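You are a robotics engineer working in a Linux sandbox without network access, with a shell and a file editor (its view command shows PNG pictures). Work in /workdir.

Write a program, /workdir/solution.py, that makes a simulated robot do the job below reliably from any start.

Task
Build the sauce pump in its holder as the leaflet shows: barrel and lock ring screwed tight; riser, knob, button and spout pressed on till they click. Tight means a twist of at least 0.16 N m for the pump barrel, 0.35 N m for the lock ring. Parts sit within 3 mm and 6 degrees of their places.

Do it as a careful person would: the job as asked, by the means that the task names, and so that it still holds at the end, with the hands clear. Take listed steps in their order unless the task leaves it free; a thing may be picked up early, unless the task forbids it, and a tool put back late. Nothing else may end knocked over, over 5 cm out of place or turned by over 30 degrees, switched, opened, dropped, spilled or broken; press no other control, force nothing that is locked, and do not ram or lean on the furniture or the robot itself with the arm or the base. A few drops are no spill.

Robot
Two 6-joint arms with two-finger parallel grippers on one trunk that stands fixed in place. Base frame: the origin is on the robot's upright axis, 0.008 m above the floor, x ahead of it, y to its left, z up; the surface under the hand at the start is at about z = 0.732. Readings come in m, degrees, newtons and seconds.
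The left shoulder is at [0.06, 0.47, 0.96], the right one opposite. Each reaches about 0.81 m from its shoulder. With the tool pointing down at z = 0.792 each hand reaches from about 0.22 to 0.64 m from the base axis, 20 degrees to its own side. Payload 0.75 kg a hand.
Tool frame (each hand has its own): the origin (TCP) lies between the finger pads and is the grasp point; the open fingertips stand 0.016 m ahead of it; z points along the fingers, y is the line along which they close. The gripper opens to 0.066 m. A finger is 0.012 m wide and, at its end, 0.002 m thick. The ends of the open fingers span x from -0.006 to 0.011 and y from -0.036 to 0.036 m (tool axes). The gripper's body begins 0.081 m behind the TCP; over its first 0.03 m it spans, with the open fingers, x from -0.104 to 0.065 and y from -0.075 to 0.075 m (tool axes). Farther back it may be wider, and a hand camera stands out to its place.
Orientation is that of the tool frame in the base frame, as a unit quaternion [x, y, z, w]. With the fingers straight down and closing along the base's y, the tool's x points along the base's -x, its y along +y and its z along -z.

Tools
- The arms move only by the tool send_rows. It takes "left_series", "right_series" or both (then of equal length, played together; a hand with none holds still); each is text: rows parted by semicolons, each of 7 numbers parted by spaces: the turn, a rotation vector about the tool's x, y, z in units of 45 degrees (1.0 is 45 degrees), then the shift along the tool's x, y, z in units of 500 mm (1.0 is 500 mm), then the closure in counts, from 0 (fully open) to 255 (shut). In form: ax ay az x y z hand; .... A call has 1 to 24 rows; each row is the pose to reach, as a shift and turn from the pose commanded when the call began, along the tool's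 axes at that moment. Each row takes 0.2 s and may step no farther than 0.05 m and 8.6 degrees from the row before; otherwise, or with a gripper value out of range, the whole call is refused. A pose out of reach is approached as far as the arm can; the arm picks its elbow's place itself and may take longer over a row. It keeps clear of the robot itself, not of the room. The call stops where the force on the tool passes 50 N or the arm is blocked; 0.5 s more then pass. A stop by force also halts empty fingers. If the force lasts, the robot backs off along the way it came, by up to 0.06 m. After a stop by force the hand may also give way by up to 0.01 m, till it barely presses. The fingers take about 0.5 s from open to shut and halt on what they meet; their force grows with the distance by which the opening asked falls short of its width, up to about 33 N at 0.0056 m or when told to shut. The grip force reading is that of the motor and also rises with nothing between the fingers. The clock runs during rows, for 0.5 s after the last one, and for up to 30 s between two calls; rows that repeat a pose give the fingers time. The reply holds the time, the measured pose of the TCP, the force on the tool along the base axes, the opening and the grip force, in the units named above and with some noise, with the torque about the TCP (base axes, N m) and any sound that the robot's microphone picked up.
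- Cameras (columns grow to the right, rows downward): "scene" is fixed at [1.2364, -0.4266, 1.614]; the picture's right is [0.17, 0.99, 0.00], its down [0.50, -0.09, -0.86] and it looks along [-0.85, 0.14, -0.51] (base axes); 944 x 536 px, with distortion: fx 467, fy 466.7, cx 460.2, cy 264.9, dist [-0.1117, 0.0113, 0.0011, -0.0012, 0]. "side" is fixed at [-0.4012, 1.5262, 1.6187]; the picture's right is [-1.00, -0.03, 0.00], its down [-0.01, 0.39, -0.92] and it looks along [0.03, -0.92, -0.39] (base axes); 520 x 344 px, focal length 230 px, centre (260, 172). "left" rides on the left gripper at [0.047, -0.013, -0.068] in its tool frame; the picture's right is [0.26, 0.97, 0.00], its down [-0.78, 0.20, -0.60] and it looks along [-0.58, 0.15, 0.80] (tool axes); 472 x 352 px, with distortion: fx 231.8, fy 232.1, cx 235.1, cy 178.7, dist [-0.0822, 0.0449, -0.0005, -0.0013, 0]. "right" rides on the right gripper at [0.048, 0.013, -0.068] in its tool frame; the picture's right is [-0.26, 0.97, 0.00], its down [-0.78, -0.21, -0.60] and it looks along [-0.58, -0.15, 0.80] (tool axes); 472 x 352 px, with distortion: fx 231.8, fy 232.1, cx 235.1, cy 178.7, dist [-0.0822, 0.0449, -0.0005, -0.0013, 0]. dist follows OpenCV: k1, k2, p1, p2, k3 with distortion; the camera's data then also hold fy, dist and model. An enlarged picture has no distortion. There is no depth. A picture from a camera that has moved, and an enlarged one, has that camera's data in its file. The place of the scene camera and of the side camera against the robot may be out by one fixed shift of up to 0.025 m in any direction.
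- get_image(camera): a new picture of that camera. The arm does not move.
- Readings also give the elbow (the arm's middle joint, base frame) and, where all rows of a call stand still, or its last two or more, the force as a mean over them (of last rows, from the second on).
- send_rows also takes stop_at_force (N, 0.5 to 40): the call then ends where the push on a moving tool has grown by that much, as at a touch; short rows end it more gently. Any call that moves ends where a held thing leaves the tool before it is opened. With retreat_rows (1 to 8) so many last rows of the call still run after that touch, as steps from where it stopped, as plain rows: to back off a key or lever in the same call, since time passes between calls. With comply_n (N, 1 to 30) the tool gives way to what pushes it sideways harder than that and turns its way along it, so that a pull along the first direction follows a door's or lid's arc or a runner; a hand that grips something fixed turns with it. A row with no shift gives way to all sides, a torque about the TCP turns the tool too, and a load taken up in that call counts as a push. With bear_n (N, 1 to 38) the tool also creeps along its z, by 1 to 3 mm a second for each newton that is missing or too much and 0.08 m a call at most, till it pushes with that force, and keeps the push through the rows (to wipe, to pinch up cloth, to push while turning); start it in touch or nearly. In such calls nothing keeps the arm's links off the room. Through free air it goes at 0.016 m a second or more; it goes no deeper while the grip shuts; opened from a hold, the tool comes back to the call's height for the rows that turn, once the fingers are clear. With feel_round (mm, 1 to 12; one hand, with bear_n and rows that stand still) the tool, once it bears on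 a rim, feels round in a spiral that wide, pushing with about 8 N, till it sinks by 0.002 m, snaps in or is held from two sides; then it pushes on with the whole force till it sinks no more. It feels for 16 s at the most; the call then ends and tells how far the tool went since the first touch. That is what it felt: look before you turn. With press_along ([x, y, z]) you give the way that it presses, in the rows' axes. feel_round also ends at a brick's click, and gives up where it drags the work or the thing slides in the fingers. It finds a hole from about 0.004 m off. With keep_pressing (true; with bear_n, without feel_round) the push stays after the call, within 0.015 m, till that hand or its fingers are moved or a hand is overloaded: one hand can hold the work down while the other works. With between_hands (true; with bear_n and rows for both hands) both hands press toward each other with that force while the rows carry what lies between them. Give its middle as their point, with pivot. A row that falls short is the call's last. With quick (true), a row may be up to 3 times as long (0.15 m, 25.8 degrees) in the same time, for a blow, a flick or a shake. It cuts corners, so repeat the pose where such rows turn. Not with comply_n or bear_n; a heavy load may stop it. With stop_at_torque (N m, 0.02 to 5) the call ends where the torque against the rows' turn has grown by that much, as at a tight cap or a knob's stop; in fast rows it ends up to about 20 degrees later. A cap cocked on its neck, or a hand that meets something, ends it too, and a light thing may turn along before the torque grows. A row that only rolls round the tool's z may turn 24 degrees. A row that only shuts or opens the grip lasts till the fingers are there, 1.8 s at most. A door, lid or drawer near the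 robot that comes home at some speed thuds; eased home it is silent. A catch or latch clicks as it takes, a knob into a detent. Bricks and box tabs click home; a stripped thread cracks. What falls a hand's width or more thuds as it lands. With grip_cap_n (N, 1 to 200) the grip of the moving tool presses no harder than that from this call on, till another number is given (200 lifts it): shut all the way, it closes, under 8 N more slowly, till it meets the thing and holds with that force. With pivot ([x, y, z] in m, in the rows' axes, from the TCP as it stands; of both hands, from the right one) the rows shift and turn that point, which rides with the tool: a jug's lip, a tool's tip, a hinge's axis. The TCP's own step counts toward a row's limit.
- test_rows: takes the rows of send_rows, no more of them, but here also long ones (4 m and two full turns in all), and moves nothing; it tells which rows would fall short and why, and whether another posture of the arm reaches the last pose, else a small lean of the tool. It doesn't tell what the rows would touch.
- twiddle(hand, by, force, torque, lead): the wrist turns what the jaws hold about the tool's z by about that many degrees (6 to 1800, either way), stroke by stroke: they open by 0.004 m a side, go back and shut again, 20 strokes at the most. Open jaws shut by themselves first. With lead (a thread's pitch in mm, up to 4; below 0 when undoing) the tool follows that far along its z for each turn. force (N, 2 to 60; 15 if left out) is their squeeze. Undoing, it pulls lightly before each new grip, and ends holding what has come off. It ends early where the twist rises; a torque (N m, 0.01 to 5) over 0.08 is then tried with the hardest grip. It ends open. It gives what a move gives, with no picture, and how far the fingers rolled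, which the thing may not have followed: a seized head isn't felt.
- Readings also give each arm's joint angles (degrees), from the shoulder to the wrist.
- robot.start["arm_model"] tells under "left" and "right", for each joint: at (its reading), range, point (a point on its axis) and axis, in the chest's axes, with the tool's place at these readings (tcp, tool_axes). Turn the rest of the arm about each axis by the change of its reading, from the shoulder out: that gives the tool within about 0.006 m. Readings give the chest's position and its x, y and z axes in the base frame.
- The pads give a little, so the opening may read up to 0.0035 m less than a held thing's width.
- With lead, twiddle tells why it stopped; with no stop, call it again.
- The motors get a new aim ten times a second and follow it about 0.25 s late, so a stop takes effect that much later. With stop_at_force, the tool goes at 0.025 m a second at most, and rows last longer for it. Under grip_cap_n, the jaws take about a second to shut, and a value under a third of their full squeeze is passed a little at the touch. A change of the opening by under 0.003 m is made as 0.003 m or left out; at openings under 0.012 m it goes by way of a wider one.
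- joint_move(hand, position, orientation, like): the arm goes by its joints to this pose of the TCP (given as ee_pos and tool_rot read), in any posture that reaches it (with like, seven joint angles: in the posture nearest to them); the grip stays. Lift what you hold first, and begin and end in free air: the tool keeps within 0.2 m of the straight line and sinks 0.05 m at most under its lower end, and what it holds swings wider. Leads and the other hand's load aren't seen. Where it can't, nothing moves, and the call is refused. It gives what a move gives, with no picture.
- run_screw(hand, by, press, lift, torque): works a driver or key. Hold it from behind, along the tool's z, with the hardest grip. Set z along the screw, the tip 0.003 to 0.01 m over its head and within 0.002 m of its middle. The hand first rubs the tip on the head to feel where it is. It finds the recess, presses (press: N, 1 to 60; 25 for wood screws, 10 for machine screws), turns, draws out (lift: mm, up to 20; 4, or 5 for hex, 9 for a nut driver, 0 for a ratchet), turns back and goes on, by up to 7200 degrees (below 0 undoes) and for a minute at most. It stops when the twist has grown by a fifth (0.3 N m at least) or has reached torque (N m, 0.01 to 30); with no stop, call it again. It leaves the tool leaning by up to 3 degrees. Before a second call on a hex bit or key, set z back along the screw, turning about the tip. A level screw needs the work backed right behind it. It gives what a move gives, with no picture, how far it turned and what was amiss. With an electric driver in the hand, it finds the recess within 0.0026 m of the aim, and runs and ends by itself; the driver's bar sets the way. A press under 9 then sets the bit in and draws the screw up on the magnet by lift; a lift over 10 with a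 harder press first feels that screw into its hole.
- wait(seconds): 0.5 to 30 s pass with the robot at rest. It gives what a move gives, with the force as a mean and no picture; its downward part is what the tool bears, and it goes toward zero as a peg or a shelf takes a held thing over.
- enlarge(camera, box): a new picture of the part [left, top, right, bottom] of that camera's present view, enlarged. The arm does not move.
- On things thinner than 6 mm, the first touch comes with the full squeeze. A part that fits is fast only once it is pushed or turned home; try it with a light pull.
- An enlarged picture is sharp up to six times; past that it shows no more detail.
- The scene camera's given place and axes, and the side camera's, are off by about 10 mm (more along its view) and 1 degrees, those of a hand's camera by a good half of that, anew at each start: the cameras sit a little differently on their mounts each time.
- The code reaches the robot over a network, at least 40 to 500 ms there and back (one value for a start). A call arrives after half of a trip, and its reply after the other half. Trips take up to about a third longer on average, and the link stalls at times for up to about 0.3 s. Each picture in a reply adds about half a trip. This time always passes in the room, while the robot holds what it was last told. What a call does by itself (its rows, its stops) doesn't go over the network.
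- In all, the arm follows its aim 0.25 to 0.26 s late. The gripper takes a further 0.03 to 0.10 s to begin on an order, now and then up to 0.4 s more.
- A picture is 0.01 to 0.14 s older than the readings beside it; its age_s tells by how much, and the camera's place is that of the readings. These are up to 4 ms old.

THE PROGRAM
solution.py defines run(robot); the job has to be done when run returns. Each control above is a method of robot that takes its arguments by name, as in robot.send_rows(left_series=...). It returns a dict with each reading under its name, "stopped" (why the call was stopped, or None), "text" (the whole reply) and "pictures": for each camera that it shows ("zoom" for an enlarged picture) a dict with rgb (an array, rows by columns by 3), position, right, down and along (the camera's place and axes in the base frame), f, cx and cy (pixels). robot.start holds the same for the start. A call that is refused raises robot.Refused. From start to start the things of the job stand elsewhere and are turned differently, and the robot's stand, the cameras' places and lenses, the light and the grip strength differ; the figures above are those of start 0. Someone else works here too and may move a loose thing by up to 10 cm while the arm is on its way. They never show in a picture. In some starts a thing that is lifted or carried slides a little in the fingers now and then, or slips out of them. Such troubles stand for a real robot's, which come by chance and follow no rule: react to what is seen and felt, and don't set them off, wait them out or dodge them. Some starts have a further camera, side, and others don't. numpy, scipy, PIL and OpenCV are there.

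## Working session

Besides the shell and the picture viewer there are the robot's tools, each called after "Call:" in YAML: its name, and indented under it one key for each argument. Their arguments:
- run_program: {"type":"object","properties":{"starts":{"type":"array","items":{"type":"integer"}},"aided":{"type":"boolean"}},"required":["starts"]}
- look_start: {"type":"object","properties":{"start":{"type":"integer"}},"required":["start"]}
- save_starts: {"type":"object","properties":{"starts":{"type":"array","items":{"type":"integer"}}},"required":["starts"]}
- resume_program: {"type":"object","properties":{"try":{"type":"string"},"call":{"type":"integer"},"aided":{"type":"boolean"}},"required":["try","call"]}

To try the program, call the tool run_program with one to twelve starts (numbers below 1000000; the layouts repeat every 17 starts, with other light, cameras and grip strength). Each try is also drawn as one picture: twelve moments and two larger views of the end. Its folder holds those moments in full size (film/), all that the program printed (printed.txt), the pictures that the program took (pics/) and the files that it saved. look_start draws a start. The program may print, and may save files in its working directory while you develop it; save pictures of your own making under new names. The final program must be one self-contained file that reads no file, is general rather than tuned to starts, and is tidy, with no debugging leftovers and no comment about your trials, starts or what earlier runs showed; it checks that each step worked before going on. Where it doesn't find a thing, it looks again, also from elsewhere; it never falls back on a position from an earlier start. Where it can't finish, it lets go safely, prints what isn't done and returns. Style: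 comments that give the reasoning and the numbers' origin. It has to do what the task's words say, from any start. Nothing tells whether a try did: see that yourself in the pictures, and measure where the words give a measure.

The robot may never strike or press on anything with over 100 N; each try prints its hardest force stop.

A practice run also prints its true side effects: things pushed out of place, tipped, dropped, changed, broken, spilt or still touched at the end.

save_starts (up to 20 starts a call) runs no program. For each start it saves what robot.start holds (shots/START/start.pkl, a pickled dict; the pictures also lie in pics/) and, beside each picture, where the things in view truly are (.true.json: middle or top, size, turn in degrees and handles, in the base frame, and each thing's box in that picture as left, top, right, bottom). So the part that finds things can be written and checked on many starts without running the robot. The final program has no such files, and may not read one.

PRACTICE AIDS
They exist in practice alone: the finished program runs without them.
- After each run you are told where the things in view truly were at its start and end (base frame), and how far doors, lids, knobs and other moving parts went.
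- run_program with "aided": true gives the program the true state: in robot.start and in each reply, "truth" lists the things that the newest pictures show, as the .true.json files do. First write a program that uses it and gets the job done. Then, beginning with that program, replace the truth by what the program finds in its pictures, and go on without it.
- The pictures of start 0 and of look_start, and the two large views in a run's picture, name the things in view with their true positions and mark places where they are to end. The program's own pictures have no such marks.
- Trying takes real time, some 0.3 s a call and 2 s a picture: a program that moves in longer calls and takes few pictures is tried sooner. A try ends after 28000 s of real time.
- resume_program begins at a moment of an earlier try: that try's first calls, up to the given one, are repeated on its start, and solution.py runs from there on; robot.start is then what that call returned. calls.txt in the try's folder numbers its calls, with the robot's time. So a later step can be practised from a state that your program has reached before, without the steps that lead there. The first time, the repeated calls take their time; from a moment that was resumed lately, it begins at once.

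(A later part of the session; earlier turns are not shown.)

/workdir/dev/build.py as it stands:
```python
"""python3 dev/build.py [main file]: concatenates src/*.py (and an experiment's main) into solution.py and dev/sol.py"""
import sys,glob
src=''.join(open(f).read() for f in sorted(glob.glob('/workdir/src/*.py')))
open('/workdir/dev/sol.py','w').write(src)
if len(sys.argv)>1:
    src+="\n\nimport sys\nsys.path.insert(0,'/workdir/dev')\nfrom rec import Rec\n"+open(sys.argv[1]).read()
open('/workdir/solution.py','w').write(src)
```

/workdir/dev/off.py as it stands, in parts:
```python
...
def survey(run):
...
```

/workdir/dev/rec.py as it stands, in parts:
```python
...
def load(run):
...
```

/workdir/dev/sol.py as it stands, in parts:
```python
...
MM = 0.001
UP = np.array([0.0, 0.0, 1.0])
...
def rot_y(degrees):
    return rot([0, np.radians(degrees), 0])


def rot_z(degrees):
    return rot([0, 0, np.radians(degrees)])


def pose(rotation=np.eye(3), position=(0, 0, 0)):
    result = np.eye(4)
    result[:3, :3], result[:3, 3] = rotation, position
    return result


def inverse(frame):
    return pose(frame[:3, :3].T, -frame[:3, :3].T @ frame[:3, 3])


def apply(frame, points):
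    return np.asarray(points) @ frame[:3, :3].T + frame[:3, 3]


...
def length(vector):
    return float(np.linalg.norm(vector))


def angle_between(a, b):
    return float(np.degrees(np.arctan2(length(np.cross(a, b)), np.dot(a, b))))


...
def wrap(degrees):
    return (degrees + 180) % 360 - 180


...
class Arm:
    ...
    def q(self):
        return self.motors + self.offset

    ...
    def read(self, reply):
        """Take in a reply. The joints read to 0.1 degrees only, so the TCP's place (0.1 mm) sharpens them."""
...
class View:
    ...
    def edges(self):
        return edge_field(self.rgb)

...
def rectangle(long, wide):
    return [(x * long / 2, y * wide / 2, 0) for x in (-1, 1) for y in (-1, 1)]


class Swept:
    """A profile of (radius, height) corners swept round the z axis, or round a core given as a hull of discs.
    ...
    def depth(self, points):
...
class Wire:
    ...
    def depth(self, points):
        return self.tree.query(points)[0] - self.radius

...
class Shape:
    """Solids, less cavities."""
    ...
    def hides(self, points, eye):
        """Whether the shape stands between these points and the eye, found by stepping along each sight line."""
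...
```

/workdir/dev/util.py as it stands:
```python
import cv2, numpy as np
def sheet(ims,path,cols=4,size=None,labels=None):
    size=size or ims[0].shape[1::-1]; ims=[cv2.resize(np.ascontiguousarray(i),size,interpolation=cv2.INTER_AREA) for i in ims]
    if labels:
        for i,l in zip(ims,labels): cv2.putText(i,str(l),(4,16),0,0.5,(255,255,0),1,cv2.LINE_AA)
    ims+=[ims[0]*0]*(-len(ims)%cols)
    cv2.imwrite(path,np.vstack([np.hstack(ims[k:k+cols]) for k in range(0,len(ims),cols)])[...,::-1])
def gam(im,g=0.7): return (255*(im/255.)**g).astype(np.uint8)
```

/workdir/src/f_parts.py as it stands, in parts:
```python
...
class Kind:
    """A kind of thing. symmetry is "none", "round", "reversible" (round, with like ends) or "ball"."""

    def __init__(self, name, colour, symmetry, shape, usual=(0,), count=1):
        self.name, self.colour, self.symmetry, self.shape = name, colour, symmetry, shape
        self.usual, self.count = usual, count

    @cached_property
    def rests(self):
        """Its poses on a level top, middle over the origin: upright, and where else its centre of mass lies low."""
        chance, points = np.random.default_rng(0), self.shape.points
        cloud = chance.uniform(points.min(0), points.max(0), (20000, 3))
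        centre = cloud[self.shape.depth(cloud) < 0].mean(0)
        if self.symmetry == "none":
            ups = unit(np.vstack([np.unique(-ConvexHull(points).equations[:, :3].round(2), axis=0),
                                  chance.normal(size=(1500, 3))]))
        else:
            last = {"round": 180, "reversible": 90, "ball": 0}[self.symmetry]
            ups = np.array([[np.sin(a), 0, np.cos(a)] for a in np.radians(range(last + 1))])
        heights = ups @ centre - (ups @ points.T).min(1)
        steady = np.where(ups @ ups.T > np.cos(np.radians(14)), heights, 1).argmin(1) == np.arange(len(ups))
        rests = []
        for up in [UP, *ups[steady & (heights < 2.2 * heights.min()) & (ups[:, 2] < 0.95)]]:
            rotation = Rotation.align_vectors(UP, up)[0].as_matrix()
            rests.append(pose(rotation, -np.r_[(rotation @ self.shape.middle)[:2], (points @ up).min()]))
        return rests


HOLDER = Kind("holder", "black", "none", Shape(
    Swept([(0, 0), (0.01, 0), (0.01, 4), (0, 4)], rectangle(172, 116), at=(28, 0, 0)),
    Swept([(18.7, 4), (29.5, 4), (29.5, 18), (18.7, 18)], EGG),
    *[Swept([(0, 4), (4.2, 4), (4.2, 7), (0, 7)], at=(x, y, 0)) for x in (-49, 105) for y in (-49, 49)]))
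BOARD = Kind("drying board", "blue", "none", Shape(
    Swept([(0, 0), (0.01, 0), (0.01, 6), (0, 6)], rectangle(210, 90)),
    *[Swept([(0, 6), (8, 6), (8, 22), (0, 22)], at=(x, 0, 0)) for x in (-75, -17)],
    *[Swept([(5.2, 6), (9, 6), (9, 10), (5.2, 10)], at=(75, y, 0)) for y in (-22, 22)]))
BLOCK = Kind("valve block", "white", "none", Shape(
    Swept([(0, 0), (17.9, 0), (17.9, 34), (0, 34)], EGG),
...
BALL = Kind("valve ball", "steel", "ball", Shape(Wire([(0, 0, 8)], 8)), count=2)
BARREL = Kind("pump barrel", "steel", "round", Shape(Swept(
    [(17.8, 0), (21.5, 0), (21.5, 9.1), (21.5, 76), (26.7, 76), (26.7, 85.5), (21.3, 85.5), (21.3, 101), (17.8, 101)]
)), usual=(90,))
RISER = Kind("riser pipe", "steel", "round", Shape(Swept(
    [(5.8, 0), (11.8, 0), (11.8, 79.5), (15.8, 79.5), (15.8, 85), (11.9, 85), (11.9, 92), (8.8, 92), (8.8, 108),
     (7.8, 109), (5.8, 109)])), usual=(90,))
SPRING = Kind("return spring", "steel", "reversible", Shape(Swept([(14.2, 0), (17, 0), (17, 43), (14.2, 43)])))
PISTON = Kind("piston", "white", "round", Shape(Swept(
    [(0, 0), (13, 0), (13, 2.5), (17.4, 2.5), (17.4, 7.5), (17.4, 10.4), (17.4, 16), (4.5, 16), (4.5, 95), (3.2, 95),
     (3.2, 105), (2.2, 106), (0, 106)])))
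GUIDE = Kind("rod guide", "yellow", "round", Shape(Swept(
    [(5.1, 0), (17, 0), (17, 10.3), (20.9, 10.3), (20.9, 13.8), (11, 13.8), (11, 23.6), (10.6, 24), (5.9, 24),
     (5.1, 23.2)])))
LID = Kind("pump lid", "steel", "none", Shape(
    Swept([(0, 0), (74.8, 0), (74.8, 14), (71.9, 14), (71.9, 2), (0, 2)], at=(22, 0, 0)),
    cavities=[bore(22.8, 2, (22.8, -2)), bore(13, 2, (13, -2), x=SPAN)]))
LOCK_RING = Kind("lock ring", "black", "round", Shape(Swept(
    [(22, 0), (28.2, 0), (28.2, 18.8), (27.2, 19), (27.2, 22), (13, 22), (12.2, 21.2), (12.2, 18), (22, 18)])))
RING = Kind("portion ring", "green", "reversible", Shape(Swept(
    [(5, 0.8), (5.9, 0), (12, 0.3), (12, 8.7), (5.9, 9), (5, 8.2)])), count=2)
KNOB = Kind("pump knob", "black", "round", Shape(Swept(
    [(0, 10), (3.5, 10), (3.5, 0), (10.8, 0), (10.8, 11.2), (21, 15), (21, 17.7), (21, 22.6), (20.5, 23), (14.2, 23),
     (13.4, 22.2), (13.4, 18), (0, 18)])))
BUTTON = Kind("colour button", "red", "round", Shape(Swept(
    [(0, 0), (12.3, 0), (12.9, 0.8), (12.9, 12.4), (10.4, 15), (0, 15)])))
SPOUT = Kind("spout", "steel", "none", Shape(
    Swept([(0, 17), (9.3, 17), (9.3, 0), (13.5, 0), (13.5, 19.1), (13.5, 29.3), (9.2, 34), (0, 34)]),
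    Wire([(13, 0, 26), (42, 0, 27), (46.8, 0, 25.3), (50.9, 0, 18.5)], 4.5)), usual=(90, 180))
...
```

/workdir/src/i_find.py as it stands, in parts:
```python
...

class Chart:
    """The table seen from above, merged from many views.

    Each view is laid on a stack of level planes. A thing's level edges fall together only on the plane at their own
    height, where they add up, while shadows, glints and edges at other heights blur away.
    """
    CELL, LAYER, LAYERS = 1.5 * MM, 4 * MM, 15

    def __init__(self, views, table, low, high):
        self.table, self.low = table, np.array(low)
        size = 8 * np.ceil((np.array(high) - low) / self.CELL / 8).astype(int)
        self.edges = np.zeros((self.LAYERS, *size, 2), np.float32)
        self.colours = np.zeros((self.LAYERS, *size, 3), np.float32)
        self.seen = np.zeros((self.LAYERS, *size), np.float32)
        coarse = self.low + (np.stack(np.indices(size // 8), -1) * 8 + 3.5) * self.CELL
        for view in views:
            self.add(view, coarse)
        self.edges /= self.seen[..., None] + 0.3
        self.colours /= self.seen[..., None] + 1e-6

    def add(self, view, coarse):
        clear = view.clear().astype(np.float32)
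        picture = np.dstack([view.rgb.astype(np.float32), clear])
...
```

```bash
cd /workdir && python3 - <<'E'
p='src/f_parts.py'; s=open(p).read()
s=s.replace('''BLOCK = Kind(''','''LEAFLET = Kind("leaflet", "white", "none", Shape(
    Swept([(0, -4), (0.01, -4), (0.01, 0), (0, 0)], rectangle(297, 420), at=(69, 0, 134), rotation=rot_y(-62))))
BLOCK = Kind(''',1)
s=s.replace('''HOLDER = Kind("holder"''','''HOLDER = Kind("holder"''').replace('''        rests = []
        for up in [UP, *ups[steady & (heights < 2.2 * heights.min()) & (ups[:, 2] < 0.95)]]:''','''        rests = []
        for up in [UP, *ups[steady & (heights < 2.5 * heights.min()) & (ups[:, 2] < 0.95)]]:''')
open(p,'w').write(s)
p='src/i_find.py'; s=open(p).read()
s=s.replace('''class Chart:''','''def ramp(values, start, end):
    return np.clip((values - start) / (end - start), 0, 1)


def tint(colours, name):
    """How much a colour is of that name (0 to 1). Colours are logarithms of the ratio to the bare table's."""
    light, red, blue = colours.mean(-1), colours[..., 0] - colours[..., 1], colours[..., 2] - colours[..., 1]
    plain = ramp(np.abs(red + blue), 0.3, 0.15) * ramp(blue - red, 0.75, 0.55)
    return {"green": lambda: ramp(red + blue, -0.1, -0.35) * ramp(red, -0.05, -0.2),
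            "yellow": lambda: ramp(blue, -0.05, -0.25) * ramp(np.abs(red), 0.3, 0.15),
            "red": lambda: ramp(red, 0.25, 0.5),
            "blue": lambda: ramp(blue - red, 0.4, 0.6),
            "black": lambda: ramp(light, -0.15, -0.45) * plain,
            "white": lambda: ramp(light, -0.1, 0.25) * ramp(blue - red, 0, 0.12) * plain,
            "steel": lambda: ramp(light, -0.65, -0.4) * (0.6 + 0.4 * ramp(blue - red, 0, 0.12)) * plain}[name]()


def seen_from_above(shape, rest, ceiling):
    """Points and directions of the level lines, and points of the faces, that show from above."""
    back, chance = inverse(rest), np.random.default_rng(0)
    eye = apply(back, UP)
    points, tangents = shape.lines(eye, shape.radius / 40)
    shown = ~shape.hides(points, eye)
    points, tangents = apply(rest, points[shown]), tangents[shown] @ rest[:3, :3].T
    keep = chance.permutation(np.nonzero((points[:, 2] < ceiling) & (np.abs(tangents[:, 2]) < 0.9))[0])[:150]
    corners = apply(rest, shape.points)
    columns = np.repeat(chance.uniform(corners.min(0), corners.max(0), (400, 1, 3)), 58, axis=1)
    columns[..., 2] = np.linspace(ceiling, 1 * MM, 58)
    inside = shape.depth(apply(back, columns)) < 0
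    faces = columns[np.arange(len(columns)), inside.argmax(1)][inside.any(1)]
    # The holder is known by its black wall, not by its plate.
    faces = faces[faces[:, 2] > 10 * MM] if shape is HOLDER.shape else faces
    return points[keep], np.arctan2(tangents[keep, 1], tangents[keep, 0]), faces[:40]


class Chart:''')
s=s.replace('''        self.colours /= self.seen[..., None] + 1e-6
''','''        self.colours /= self.seen[..., None] + 1e-6
        self.sharp, self.soft = (np.array([cv2.GaussianBlur(layer, (0, 0), blur) for layer in self.edges])
                                 .view(np.complex64).ravel() for blur in (0.6, 2.2))
''')
s+='''
    def cells(self, points):
        """Steps through the flattened stack that make up these offsets."""
        rows, columns = self.seen.shape[1:]
        steps = np.round(points / [self.CELL, self.CELL, self.LAYER]).astype(int)
        return (steps[..., 2] * rows + steps[..., 0]) * columns + steps[..., 1]

    def match(self, edges, tints, pattern, spots, yaw, count=None):
        """How well a pattern, turned by yaw, fits at each of these spots (offsets from the chart's corner)."""
        points, angles, faces = pattern
        cells = self.cells(spots)[:, None]
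        found = edges.take(cells + self.cells(points[:count] @ rot_z(yaw).T), mode="clip")
        lines = -(found @ np.exp(-2j * (angles[:count] + np.radians(yaw))).astype(np.complex64)).real / found.shape[1]
        return lines * tints.take(cells + self.cells(faces[:count and count // 3] @ rot_z(yaw).T), mode="clip").mean(1)

    def guesses(self, kind, rests, allowed, most=12):
        """The best poses for a kind, with their scores. allowed(points) tells where its middle may be."""
        tints = tint(self.colours, kind.colour).ravel()
        grid = np.argwhere(self.seen[2, ::4, ::4] > 0.1) * 4 * self.CELL
        grid = np.c_[grid, np.zeros(len(grid))]
        corner = np.r_[self.low, self.table]
        grid = grid[allowed(corner + grid)]
        near = (np.argwhere(np.ones((7, 7, 3))) - [3, 3, 0]) * [self.CELL, self.CELL, self.LAYER]
        found = []
        for rest in rests if len(grid) else ():
            pattern = seen_from_above(kind.shape, rest, (self.LAYERS - 1) * self.LAYER)
            turns = kind.symmetry == "none" or abs(rest[2, 2]) < 0.99
            step = min(12, np.degrees(9 * MM / kind.shape.radius))
            yaws = np.arange(0, 360, step) if turns else [0]
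            scores = np.array([self.match(self.soft, tints, pattern, grid, yaw, 48) for yaw in yaws])
            for _ in range(3 * most):
                i, j = np.unravel_index(scores.argmax(), scores.shape)
                if scores[i, j] <= 0:
                    break
                scores[np.ix_(np.abs(wrap(np.array(yaws) - yaws[i])) < 1.5 * step,
                              np.abs(grid - grid[j]).max(1) < 7 * MM)] = 0
                fine = yaws[i] + step * np.array([-0.5, -0.25, 0, 0.25, 0.5] if turns else [0])
                close = np.array([self.match(self.sharp, tints, pattern, grid[j] + near, yaw) for yaw in fine])
                # Most things lie on the table itself rather than on the board or on the holder's plate.
                close *= 1 - 15 * near[:, 2]
                a, b = np.unravel_index(close.argmax(), close.shape)
                found.append((close[a, b], pose(rot_z(fine[a]), corner + grid[j] + near[b]) @ rest))
        best = []
        for score, place in sorted(found, key=lambda entry: -entry[0]):
            if all(kind.apart(place, other) > 6 * MM for _, other in best):
                best.append((score, place))
        return best[:most]
'''
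open(p,'w').write(s)
p='src/f_parts.py'; s=open(p).read()
s=s.replace('''    @cached_property
    def rests(self):''','''    def apart(self, a, b):
        """How far the thing moves between two poses, leaving out turns that do not show."""
        arm = self.shape.radius * (self.symmetry != "ball")
        marks = self.shape.middle + arm * np.array([[0, 0, 1], [0, 0, -1], [self.symmetry == "none", 0, 0]])
        return np.linalg.norm(apply(a, marks) - apply(b, marks), axis=1).max()

    def usual_rests(self):
        return [rest for rest in self.rests if any(abs(angle_between(rest[:3, 2], UP) - tilt) < 6 for tilt in self.usual)]

    @cached_property
    def rests(self):''')
open(p,'w').write(s)
E
python3 dev/build.py; cat >> dev/off.py <<'E'
def chart(run,views,t):
    c=Chart([],t,(.18,-.75),(.86,.72)); f=run+'/chart.npz'
    if not os.path.exists(f):
        d=Chart(views,t,(.18,-.75),(.86,.72)); np.savez(f,e=d.edges.astype(np.float16),c=d.colours.astype(np.float16),s=d.seen.astype(np.float16))
    z=np.load(f); c.edges,c.colours,c.seen=(z[k].astype(np.float32) for k in 'ecs')
    c.sharp,c.soft=(np.array([cv2.GaussianBlur(l,(0,0),b) for l in c.edges]).view(np.complex64).ravel() for b in(.6,2.2))
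    return c
E
cat > tmp/d3.py <<'E'
import sys; sys.path.insert(0,'/workdir/dev')
from off import *
for s in map(int,sys.argv[1:]):
    run=glob.glob(f'/workdir/runs/01[13]_start{s}')[0]; arms,views,t,truth=survey(run); c=chart(run,views,t); t0=time.time(); known=[]; out=f'{s}:'
    def allowed(p):
        ok=np.ones(len(p),bool)
        for k,P in known:
            if k is LEAFLET: q=apply(inverse(P),p); ok&=~((q[:,0]>0)&(np.abs(q[:,1])<.22))
            elif k not in(HOLDER,BOARD,RING): ok&=np.min([k.shape.depth(apply(inverse(P),p+UP*z)) for z in(.001,.01,.02)],0)>.004
        return ok
    for k in(HOLDER,BOARD,LEAFLET,LID,BLOCK,GUIDE,BUTTON,RING,LOCK_RING,KNOB,PISTON,BARREL,RISER,SPOUT,SPRING,BALL):
        g=c.guesses(k,k.usual_rests(),allowed); T=[np.array(x['centre']) for x in truth if k.name in x['name']]
        err=[min([length((apply(P,k.shape.middle)-x)[:2]) for x in T]or[0]) for _,P in g]; lim=.05 if k is LEAFLET else .018
        right=[i for i,e in enumerate(err) if e<lim] if T else [0]; wrong=[i for i in range(len(g)) if i not in right]
        out+=f" {k.name.split()[-1][:4]} {'/'.join(f'{g[i][0]*100:.0f}' for i in right[:k.count])}|{g[wrong[0]][0]*100 if wrong else 0:.0f}"+('!' if right[:k.count]!=list(range(k.count)) else '')
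        known+=[(k,g[i][1]) for i in right[:k.count]]
    print(out,f'{time.time()-t0:.0f}s',flush=True)
E
export OMP_NUM_THREADS=1 OPENBLAS_NUM_THREADS=1; (python3 tmp/d3.py 17 18 19 20 21 & python3 tmp/d3.py 22 23 24 25; wait)
```

```text
17: hold 5|4 boar |7! leaf |15! lid |22! bloc |9! guid 6|8! butt 5|3 ring 8/6|6 ring 9|6 knob |9! pist |13! barr |22! pipe |22! spou |29! spri |16! ball |19! 8s
22: hold 7|7 boar |7! leaf |11! lid |24! bloc |9! guid 7|4 butt 3|0 ring 10/8|4 ring 10|9 knob |9! pist |14! barr |22! pipe |23! spou |29! spri |16! ball |17! 8s
18: hold 6|6 boar 6|5 leaf |7! lid |11! bloc 7|8! guid 10|3 butt 6|2 ring 6/6|6! ring 10|7 knob |11! pist |12! barr |22! pipe |18! spou |28! spri |13! ball |19! 8s
23: hold 5|5 boar |6! leaf |6! lid |13! bloc |9! guid 7|5 butt 5|2 ring 7/6|10! ring 9|8 knob 11|10 pist |12! barr |22! pipe |22! spou |28! spri |12! ball |21! 8s
19: hold 6|6 boar 7|8! leaf |11! lid |21! bloc |10! guid 8|5 butt 9|2 ring 7/7|7 ring 10|6 knob |9! pist |16! barr |21! pipe |21! spou |29! spri |14! ball |19! 8s
24: hold 5|5 boar |7! leaf |10! lid |14! bloc 9|9 guid 9|4 butt 5|4 ring 9/8|14! ring 9|9 knob |10! pist |15! barr |23! pipe |21! spou |26! spri |12! ball |19! 8s
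20: hold 8|8 boar |6! leaf |10! lid |18! bloc |8! guid 8|6 butt 5|3 ring 4/4|8! ring 9|11! knob |12! pist |11! barr |22! pipe |19! spou |27! spri |13! ball |16! 8s
25: hold 7|7 boar 6|6 leaf |10! lid |13! bloc |10! guid 6|7! butt 5|6! ring 5/5|5 ring 7|11! knob 6|11! pist |15! barr |30! pipe |22! spou |31! spri |15! ball 23|22! 8s
21: hold 6|5 boar |5! leaf |8! lid |16! bloc 9|8 guid 8|5 butt 5|4 ring 7/6|5 ring 8|8 knob |9! pist |10! barr |25! pipe |20! spou |26! spri |14! ball |21! 8s
```

```bash
cd /workdir && ls -la . src dev tmp | head -120 && wc -l src/*.py
```

```text
.:
total 96
drwxr-xr-x 10 agent agent  4096 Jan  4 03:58 .
drwxr-xr-x 22 root  root   4096 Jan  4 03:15 ..
drwx------  3 agent agent  4096 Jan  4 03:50 .config
drwxr-xr-x  3 agent agent  4096 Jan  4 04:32 dev
drwxr-xr-x  2 agent agent  4096 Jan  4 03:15 pics
drwxr-xr-x 21 agent agent  4096 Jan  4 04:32 runs
drwxr-xr-x 25 agent agent  4096 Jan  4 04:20 shots
-rw-r--r--  1 agent agent 49757 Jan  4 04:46 solution.py
drwxr-xr-x  2 agent agent  4096 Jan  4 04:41 src
drwxr-xr-x  3 agent agent  4096 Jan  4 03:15 start0
drwxr-xr-x  2 agent agent  4096 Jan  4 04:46 tmp

dev:
total 128
drwxr-xr-x  3 agent agent  4096 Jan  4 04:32 .
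drwxr-xr-x 10 agent agent  4096 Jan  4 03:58 ..
drwxr-xr-x  2 agent agent  4096 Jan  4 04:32 __pycache__
-rw-r--r--  1 agent agent  3050 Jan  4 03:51 ba0.py
-rw-r--r--  1 agent agent  2381 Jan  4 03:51 ba1.py
-rw-r--r--  1 agent agent  4058 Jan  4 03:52 ba2.py
-rw-r--r--  1 agent agent  2998 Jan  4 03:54 ba3.py
-rw-r--r--  1 agent agent   429 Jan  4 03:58 build.py
-rw-r--r--  1 agent agent  1484 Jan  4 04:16 dims.py
-rw-r--r--  1 agent agent  1772 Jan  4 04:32 exp_a.py
-rw-r--r--  1 agent agent  3319 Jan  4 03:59 exp_model.py
-rw-r--r--  1 agent agent   652 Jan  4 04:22 exp_survey.py
-rw-r--r--  1 agent agent  2703 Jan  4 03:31 kin.py
-rw-r--r--  1 agent agent  1349 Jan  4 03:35 mv.py
-rw-r--r--  1 agent agent  3054 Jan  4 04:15 mv9.py
-rw-r--r--  1 agent agent  1685 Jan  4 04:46 off.py
-rw-r--r--  1 agent agent  3277 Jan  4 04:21 plan_survey.py
-rw-r--r--  1 agent agent  1923 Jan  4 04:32 rec.py
-rw-r--r--  1 agent agent 49757 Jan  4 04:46 sol.py
-rw-r--r--  1 agent agent   514 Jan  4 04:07 util.py

src:
total 76
drwxr-xr-x  2 agent agent 4096 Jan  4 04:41 .
drwxr-xr-x 10 agent agent 4096 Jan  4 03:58 ..
-rw-r--r--  1 agent agent 2375 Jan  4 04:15 a_geometry.py
-rw-r--r--  1 agent agent 8899 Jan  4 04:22 b_arm.py
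-rw-r--r--  1 agent agent 3143 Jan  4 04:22 c_view.py
-rw-r--r--  1 agent agent 5559 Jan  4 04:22 d_calibrate.py
-rw-r--r--  1 agent agent 8672 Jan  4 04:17 e_shapes.py
-rw-r--r--  1 agent agent 5985 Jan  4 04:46 f_parts.py
-rw-r--r--  1 agent agent 1039 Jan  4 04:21 g_gripper.py
-rw-r--r--  1 agent agent 6236 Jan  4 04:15 h_fit.py
-rw-r--r--  1 agent agent 7849 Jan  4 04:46 i_find.py

tmp:
total 32840
drwxr-xr-x  2 agent agent    4096 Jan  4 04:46 .
drwxr-xr-x 10 agent agent    4096 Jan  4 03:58 ..
-rw-r--r--  1 agent agent 3531458 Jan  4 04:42 a.png
-rw-r--r--  1 agent agent 3364169 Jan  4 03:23 all_scene_a.png
-rw-r--r--  1 agent agent 2931240 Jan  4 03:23 all_scene_b.png
-rw-r--r--  1 agent agent     879 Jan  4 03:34 an1.py
-rw-r--r--  1 agent agent     961 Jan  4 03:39 an2.py
-rw-r--r--  1 agent agent     964 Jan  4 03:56 an3.py
-rw-r--r--  1 agent agent  906889 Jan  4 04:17 b.png
-rw-r--r--  1 agent agent 3189254 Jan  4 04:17 c.png
-rw-r--r--  1 agent agent    1033 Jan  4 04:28 c1.py
-rw-r--r--  1 agent agent    2005 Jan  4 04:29 c2.py
-rw-r--r--  1 agent agent    1851 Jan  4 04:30 c3.py
-rw-r--r--  1 agent agent     601 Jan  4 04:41 d1.py
-rw-r--r--  1 agent agent    1119 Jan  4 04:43 d2.py
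-rw-r--r--  1 agent agent    1335 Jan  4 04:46 d3.py
-rw-r--r--  1 agent agent 3382002 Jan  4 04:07 g.png
-rw-r--r--  1 agent agent 2515302 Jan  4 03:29 leaf0.png
-rw-r--r--  1 agent agent 1910822 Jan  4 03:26 leaf1.png
-rw-r--r--  1 agent agent 3341155 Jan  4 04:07 m0.png
-rw-r--r--  1 agent agent 3008619 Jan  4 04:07 m1.png
-rw-r--r--  1 agent agent    1277 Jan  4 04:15 m1.py
-rw-r--r--  1 agent agent 1316884 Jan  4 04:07 m2.png
-rw-r--r--  1 agent agent     916 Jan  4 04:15 m2.py
-rw-r--r--  1 agent agent    2523 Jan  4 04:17 m3.py
-rw-r--r--  1 agent agent    1456 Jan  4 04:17 m4.py
-rw-r--r--  1 agent agent    1804 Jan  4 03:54 o1
-rw-r--r--  1 agent agent    1810 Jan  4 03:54 o2
-rw-r--r--  1 agent agent     516 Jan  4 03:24 tab.py
-rw-r--r--  1 agent agent 4127942 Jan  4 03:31 tops.png
-rw-r--r--  1 agent agent    1932 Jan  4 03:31 tops.py
   94 src/a_geometry.py
  181 src/b_arm.py
   64 src/c_view.py
   91 src/d_calibrate.py
  166 src/e_shapes.py
   96 src/f_parts.py
   20 src/g_gripper.py
  110 src/h_fit.py
  132 src/i_find.py
  954 total
```

```bash
cd /workdir && cat src/a_geometry.py src/b_arm.py src/c_view.py
```

```text
from functools import cached_property

import cv2
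import numpy as np
from scipy.spatial import ConvexHull, cKDTree
from scipy.spatial.distance import cdist
from scipy.spatial.transform import Rotation

# Lengths are in metres and poses are 4 x 4 matrices in the base frame, unless a name says otherwise.
MM = 0.001
UP = np.array([0.0, 0.0, 1.0])


class Trouble(Exception):
    """A step did not work out."""


# ---------------------------------------------------------------- geometry

def rot(vector):
    return cv2.Rodrigues(np.asarray(vector, float))[0]


def rotvec(matrix):
    return Rotation.from_matrix(matrix).as_rotvec()


def rot_x(degrees):
    return rot([np.radians(degrees), 0, 0])


def rot_y(degrees):
    return rot([0, np.radians(degrees), 0])


def rot_z(degrees):
    return rot([0, 0, np.radians(degrees)])


def pose(rotation=np.eye(3), position=(0, 0, 0)):
    result = np.eye(4)
    result[:3, :3], result[:3, 3] = rotation, position
    return result


def inverse(frame):
    return pose(frame[:3, :3].T, -frame[:3, :3].T @ frame[:3, 3])


def apply(frame, points):
    return np.asarray(points) @ frame[:3, :3].T + frame[:3, 3]


def shifted(frame, shift):
    return pose(frame[:3, :3], frame[:3, 3] + shift)


def turned(frame, rotation, about):
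    return pose(rotation @ frame[:3, :3], about + rotation @ (frame[:3, 3] - about))


def unit(vectors):
    return vectors / np.maximum(np.linalg.norm(vectors, axis=-1, keepdims=True), 1e-12)


def length(vector):
    return float(np.linalg.norm(vector))


def angle_between(a, b):
    return float(np.degrees(np.arctan2(length(np.cross(a, b)), np.dot(a, b))))


def bearing(vector):
    return float(np.degrees(np.arctan2(vector[1], vector[0])))


def wrap(degrees):
    return (degrees + 180) % 360 - 180


def between(start, end, share):
    turn = rotvec(start[:3, :3].T @ end[:3, :3])
    return pose(start[:3, :3] @ rot(turn * share), start[:3, 3] + share * (end[:3, 3] - start[:3, 3]))


def distance(a, b):
    """Metres and degrees between two poses."""
    return length(a[:3, 3] - b[:3, 3]), np.degrees(length(rotvec(a[:3, :3].T @ b[:3, :3])))


def tool_pose(position, heading, lean, roll=0):
    """Fingers pointing down, then leant so that their tips point toward the heading."""
    return pose(rot_z(heading) @ rot_y(-lean) @ np.diag([-1.0, 1.0, -1.0]) @ rot_z(roll), position)


# ---------------------------------------------------------------- arms

# Link lengths and joint ranges as in robot.start["arm_model"], whose third joint is a dummy.
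JOINTS = [0, 1, 3, 4, 5, 6]
UPPER_ARM = np.array([0.06, 0.0, 0.30])
FOREARM, HAND = 0.30, 0.1997
# The ranges are narrowed to stay clear of the stretched elbow and the straight wrist.
LOWEST = np.radians([-120, -70, 24, -110, 14, -171])
HIGHEST = np.radians([120, 68, 165, 110, 122, 171])
FULL_GAP = 0.066


class Arm:
    """One arm. Poses and joints given to it are true ones: its calibration turns them into the motors' terms."""

    def __init__(self, robot, name):
        self.robot, self.name = robot, name
        self.side = 1 if name == "left" else -1
        self.shoulder = np.array([0.06, 0.47 * self.side, 0.96])
        self.offset = np.zeros(6)
        self.closure = 0
        self.read(robot.start)
        self.aim = self.motors.copy()
        self.given_mount = inverse(self.forward(self.motors)) @ given_place(robot.start["pictures"][name])
        self.mount = self.given_mount
        self.lens = robot.start["pictures"][name]

    def chain(self, q):
        """The tool's pose, and a point on each joint's axis and its direction. The left arm mirrors the right."""
        s = -self.side
        r = rot([0, 0, s * q[0]])
        axes = [s * UP, r[:, 1], r[:, 1]]
        r = r @ rot([0, q[1], 0])
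        elbow = self.shoulder + r @ UPPER_ARM
        r = r @ rot([0, q[2] - np.pi / 2, 0])
        wrist = elbow + FOREARM * r[:, 0]
        axes.append(s * r[:, 0])
        r = r @ rot([s * q[3], 0, 0])
        axes.append(r[:, 1])
        r = r @ rot([0, q[4], 0])
        axes.append(s * r[:, 0])
        r = r @ rot([s * q[5], 0, 0])
        tool = pose(np.column_stack([-r[:, 2], r[:, 1], r[:, 0]]), wrist + HAND * r[:, 0])
        return tool, np.array([self.shoulder, self.shoulder, elbow, wrist, wrist, wrist]), np.array(axes)

    def forward(self, q):
        return self.chain(q)[0]

    def solve(self, tools):
        """Joints (elbow up, wrist bent down) for one pose or a stack of them, and whether they are in range."""
        tools = np.asarray(tools)
        reach = tools[..., :3, 3] - HAND * tools[..., :3, 2] - self.shoulder
        heading = np.arctan2(reach[..., 1], reach[..., 0])
        out, span = np.hypot(reach[..., 0], reach[..., 1]), np.linalg.norm(reach, axis=-1)
        upper, crank = length(UPPER_ARM), np.arctan2(UPPER_ARM[0], UPPER_ARM[2])
        bend = np.arccos(np.clip((span ** 2 - upper ** 2 - FOREARM ** 2) / (2 * upper * FOREARM), -1, 1))
        rise = np.arctan2(FOREARM * np.sin(bend), upper + FOREARM * np.cos(bend))
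        q1, q2 = np.arctan2(out, reach[..., 2]) - rise - crank, bend + crank
        pitch = q1 + q2 - np.pi / 2
        along = np.stack([np.cos(heading) * np.cos(pitch), np.sin(heading) * np.cos(pitch), -np.sin(pitch)], -1)
        across = np.stack([-np.sin(heading), np.cos(heading), 0 * heading], -1)
        normal = np.cross(along, across)
        x, y, z = (tools[..., :3, k] for k in range(3))
        q3 = np.arctan2((z * across).sum(-1), -(z * normal).sum(-1))
        q4 = np.arccos(np.clip((z * along).sum(-1), -1, 1))
        q5 = np.arctan2((y * along).sum(-1), -(x * along).sum(-1))
        s = -self.side
        q = np.stack([s * heading, q1, q2, s * q3, q4, s * q5], -1)
        return q, np.all((q > LOWEST) & (q < HIGHEST), axis=-1)

    def reaches(self, tools):
        return bool(np.all(self.solve(tools)[1]))

    @property
    def q(self):
        return self.motors + self.offset

    @property
    def tool(self):
        return self.forward(self.q)

    def read(self, reply):
        """Take in a reply. The joints read to 0.1 degrees only, so the TCP's place (0.1 mm) sharpens them."""
        self.reply = reply
        coarse = np.radians(np.array(reply[self.name + "_joint angles"])[JOINTS])
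        tool, points, axes = self.chain(coarse)
        lever = np.cross(axes, tool[:3, 3] - points).T
        miss = np.array(reply[self.name + "_ee_pos"]) - tool[:3, 3]
        self.motors = coarse + lever.T @ np.linalg.solve(lever @ lever.T + 0.02 * np.eye(3), miss)
        self.gap = reply[self.name + "_finger_gap"]
        self.force = np.array(reply[self.name + "_ft_force"])

    def friction(self, q):
        """How far each joint stays beyond its aim when it turns forward and when it turns backward.

        Measured on both arms. The shoulder's lag grows with the wrist's distance, that is with its load.
        """
        reach = UPPER_ARM[0] * np.cos(q[1]) + UPPER_ARM[2] * np.sin(q[1]) + FOREARM * np.sin(q[1] + q[2])
        load = 17 * reach - 1.2
        return (np.radians([-0.18, 0.07 * load - 0.3, 0.0, -0.22, -0.2, -0.28]),
                np.radians([0.16, 0.21 * load + 0.9, 0.8, 0.2, 0.25, 0.2]))

    def aims_for(self, path):
        """Aims that make the joints pass through path: each leads its joint by the friction in that direction."""
        aims, aim, last = [], self.aim, self.motors
        for q in np.asarray(path) - self.offset:
            forward, backward = self.friction(q)
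            moving = np.abs(q - last) > np.radians(0.03)
            aim = np.where(moving, q - np.where(q > last, forward, backward), aim)
            last = np.where(moving, q, last)
            aims.append(aim)
        return aims

    def send(self, aims, **options):
        """Play aims as rows, split so that no row steps too far. Returns why the call stopped, or None."""
        rows, last = [], self.aim
        for aim in aims:
            shift, turn = distance(self.forward(last), self.forward(aim))
            pieces = int(max(shift / 0.046, turn / 8.0)) + 1
            rows += [last + (aim - last) * (k + 1) / pieces for k in range(pieces)]
            last = aim
        for first in range(0, len(rows), 24):
            origin, text = inverse(self.forward(self.aim)), []
            for aim in rows[first:first + 24]:
                step = origin @ self.forward(aim)
                numbers = np.r_[np.degrees(rotvec(step[:3, :3])) / 45, step[:3, 3] / 0.5]
                text.append(" ".join(f"{n:.5f}" for n in numbers) + f" {self.closure}")
            self.aim = aim
            self.read(self.robot.send_rows(**{self.name + "_series": ";".join(text)}, **options))
            if self.reply["stopped"]:
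                self.aim = self.motors - np.mean(self.friction(self.motors), axis=0)
                return self.reply["stopped"]
        return None

    def follow(self, path, **options):
        """Go through a list of joint postures in free air."""
        stopped = self.send(self.aims_for(path), **options)
        # A free joint lies within its friction band, which keeps the idea of the aim from drifting.
        forward, backward = self.friction(self.motors)
        slack = np.radians(0.15)
        self.aim = np.clip(self.aim, self.motors - backward - slack, self.motors - forward + slack)
        return stopped

    def line(self, start, goal, step=0.03):
        shift, turn = distance(start, goal)
        count = int(max(shift / step, turn / 7)) + 1
        return self.solve([between(start, goal, (k + 1) / count) for k in range(count)])[0]

    def arc(self, start, goal, step=0.04):
        """Postures from start to goal with all joints turning evenly, which never leaves their ranges."""
        coarse = [self.forward(start + (goal - start) * k / 8) for k in range(9)]
        shift, turn = np.max([distance(a, b) for a, b in zip(coarse, coarse[1:])], axis=0) * 8
        count = int(max(shift / step, turn / 7.5)) + 1
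        return np.array([start + (goal - start) * (k + 1) / count for k in range(count)])

    def move(self, goal, step=0.03, **options):
        return self.follow(self.line(self.tool, goal, step), **options)

    def swing(self, goal):
        return self.follow(self.arc(self.q, self.solve(goal)[0]))

    def set_gap(self, gap, **options):
        self.closure = int(round(255 * (1 - np.clip(gap / FULL_GAP, 0, 1))))
        self.send([self.aim], **options)

    def picture(self):
        return View(self.robot.get_image(camera=self.name)["pictures"][self.name], self)

    def close_up(self, points, margin=1.15):
        """An enlarged picture that just holds these points, or a plain one if they are spread widely."""
        plain = View(self.lens, self, self.motors)
        pixels, size = plain.project(points), np.array(plain.rgb.shape[1::-1])
        low, high = np.clip(pixels.min(0), 0, size), np.clip(pixels.max(0), 0, size)
        half = size / 2 * max(margin * np.max((high - low) / size), 1 / 6)
        if half[0] > 0.42 * size[0]:
            return self.picture()
        middle = np.clip((low + high) / 2, half, size - half)
        box = [int(round(n)) for n in np.r_[middle - half, middle + half]]
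        return View(self.robot.enlarge(camera=self.name, box=box)["pictures"]["zoom"], self)


# ---------------------------------------------------------------- pictures

def given_place(picture):
    """The camera's pose as the robot reckons it (x right, y down, z along)."""
    u, _, v = np.linalg.svd(np.column_stack([picture["right"], picture["down"], picture["along"]]))
    return pose(u @ v, picture["position"])


class View:
    """A picture of a hand camera, with its true place."""

    def __init__(self, picture, arm, motors=None):
        self.arm, self.gap, self.rgb = arm, arm.gap, picture["rgb"]
        self.focal = np.array([picture["f"], picture.get("fy", picture["f"])])
        self.centre = np.array([picture["cx"], picture["cy"]])
        self.dist = np.array(picture.get("dist", np.zeros(5)), float)
        self.motors = arm.solve(given_place(picture) @ inverse(arm.given_mount))[0] if motors is None else motors
        self.locate()

    def locate(self):
        self.tool = self.arm.forward(self.motors + self.arm.offset)
        self.place = self.tool @ self.arm.mount
        self.eye = self.place[:3, 3]
        self.hiders = fingers_at(self.tool, self.gap)

    def clear(self):
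        """A mask of the pixels that are well clear of the hand's own fingers."""
        height, width = self.rgb.shape[:2]
        pixels = np.stack(np.meshgrid(np.arange(2, width, 4), np.arange(2, height, 4)), -1)
        points = self.eye + 0.2 * unit(self.rays(pixels)) @ self.place[:3, :3].T
        hidden = np.any([shape.hides(apply(inverse(place), points), apply(inverse(place), self.eye))
                         for shape, place in self.hiders], axis=0)
        mask = cv2.erode((~hidden).reshape(pixels.shape[:2]).astype(np.uint8), np.ones((5, 5)))
        return cv2.resize(mask, (width, height), interpolation=cv2.INTER_NEAREST)

    @cached_property
    def edges(self):
        return edge_field(self.rgb)

    def project(self, points):
        """Pixels of points; those behind the camera or far off its axis come out beyond the picture."""
        local = (points - self.eye) @ self.place[:3, :3]
        depth = np.maximum(local[..., 2], 1e-3)
        x, y = local[..., 0] / depth, local[..., 1] / depth
        if self.dist.any():
            k1, k2, p1, p2, k3 = self.dist
            r2 = np.minimum(x * x + y * y, 2.2)
            scale = 1 + r2 * (k1 + r2 * (k2 + r2 * k3))
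            x, y = (x * scale + 2 * p1 * x * y + p2 * (r2 + 2 * x * x),
                    y * scale + 2 * p2 * x * y + p1 * (r2 + 2 * y * y))
        return np.stack([x, y], -1) * self.focal + self.centre

    def rays(self, pixels):
        """Directions in the camera's own axes."""
        matrix = np.array([[self.focal[0], 0, self.centre[0]], [0, self.focal[1], self.centre[1]], [0, 0, 1]])
        flat = cv2.undistortPointsIter(np.asarray(pixels, float).reshape(-1, 1, 2), matrix, self.dist,
                                       None, None, (cv2.TERM_CRITERIA_COUNT, 12, 0)).reshape(-1, 2)
        return np.c_[flat, np.ones(len(flat))]

    def contains(self, pixels, margin=2):
        size = np.array(self.rgb.shape[1::-1])
        return np.all((pixels >= margin) & (pixels <= size - 1 - margin), axis=-1)
```

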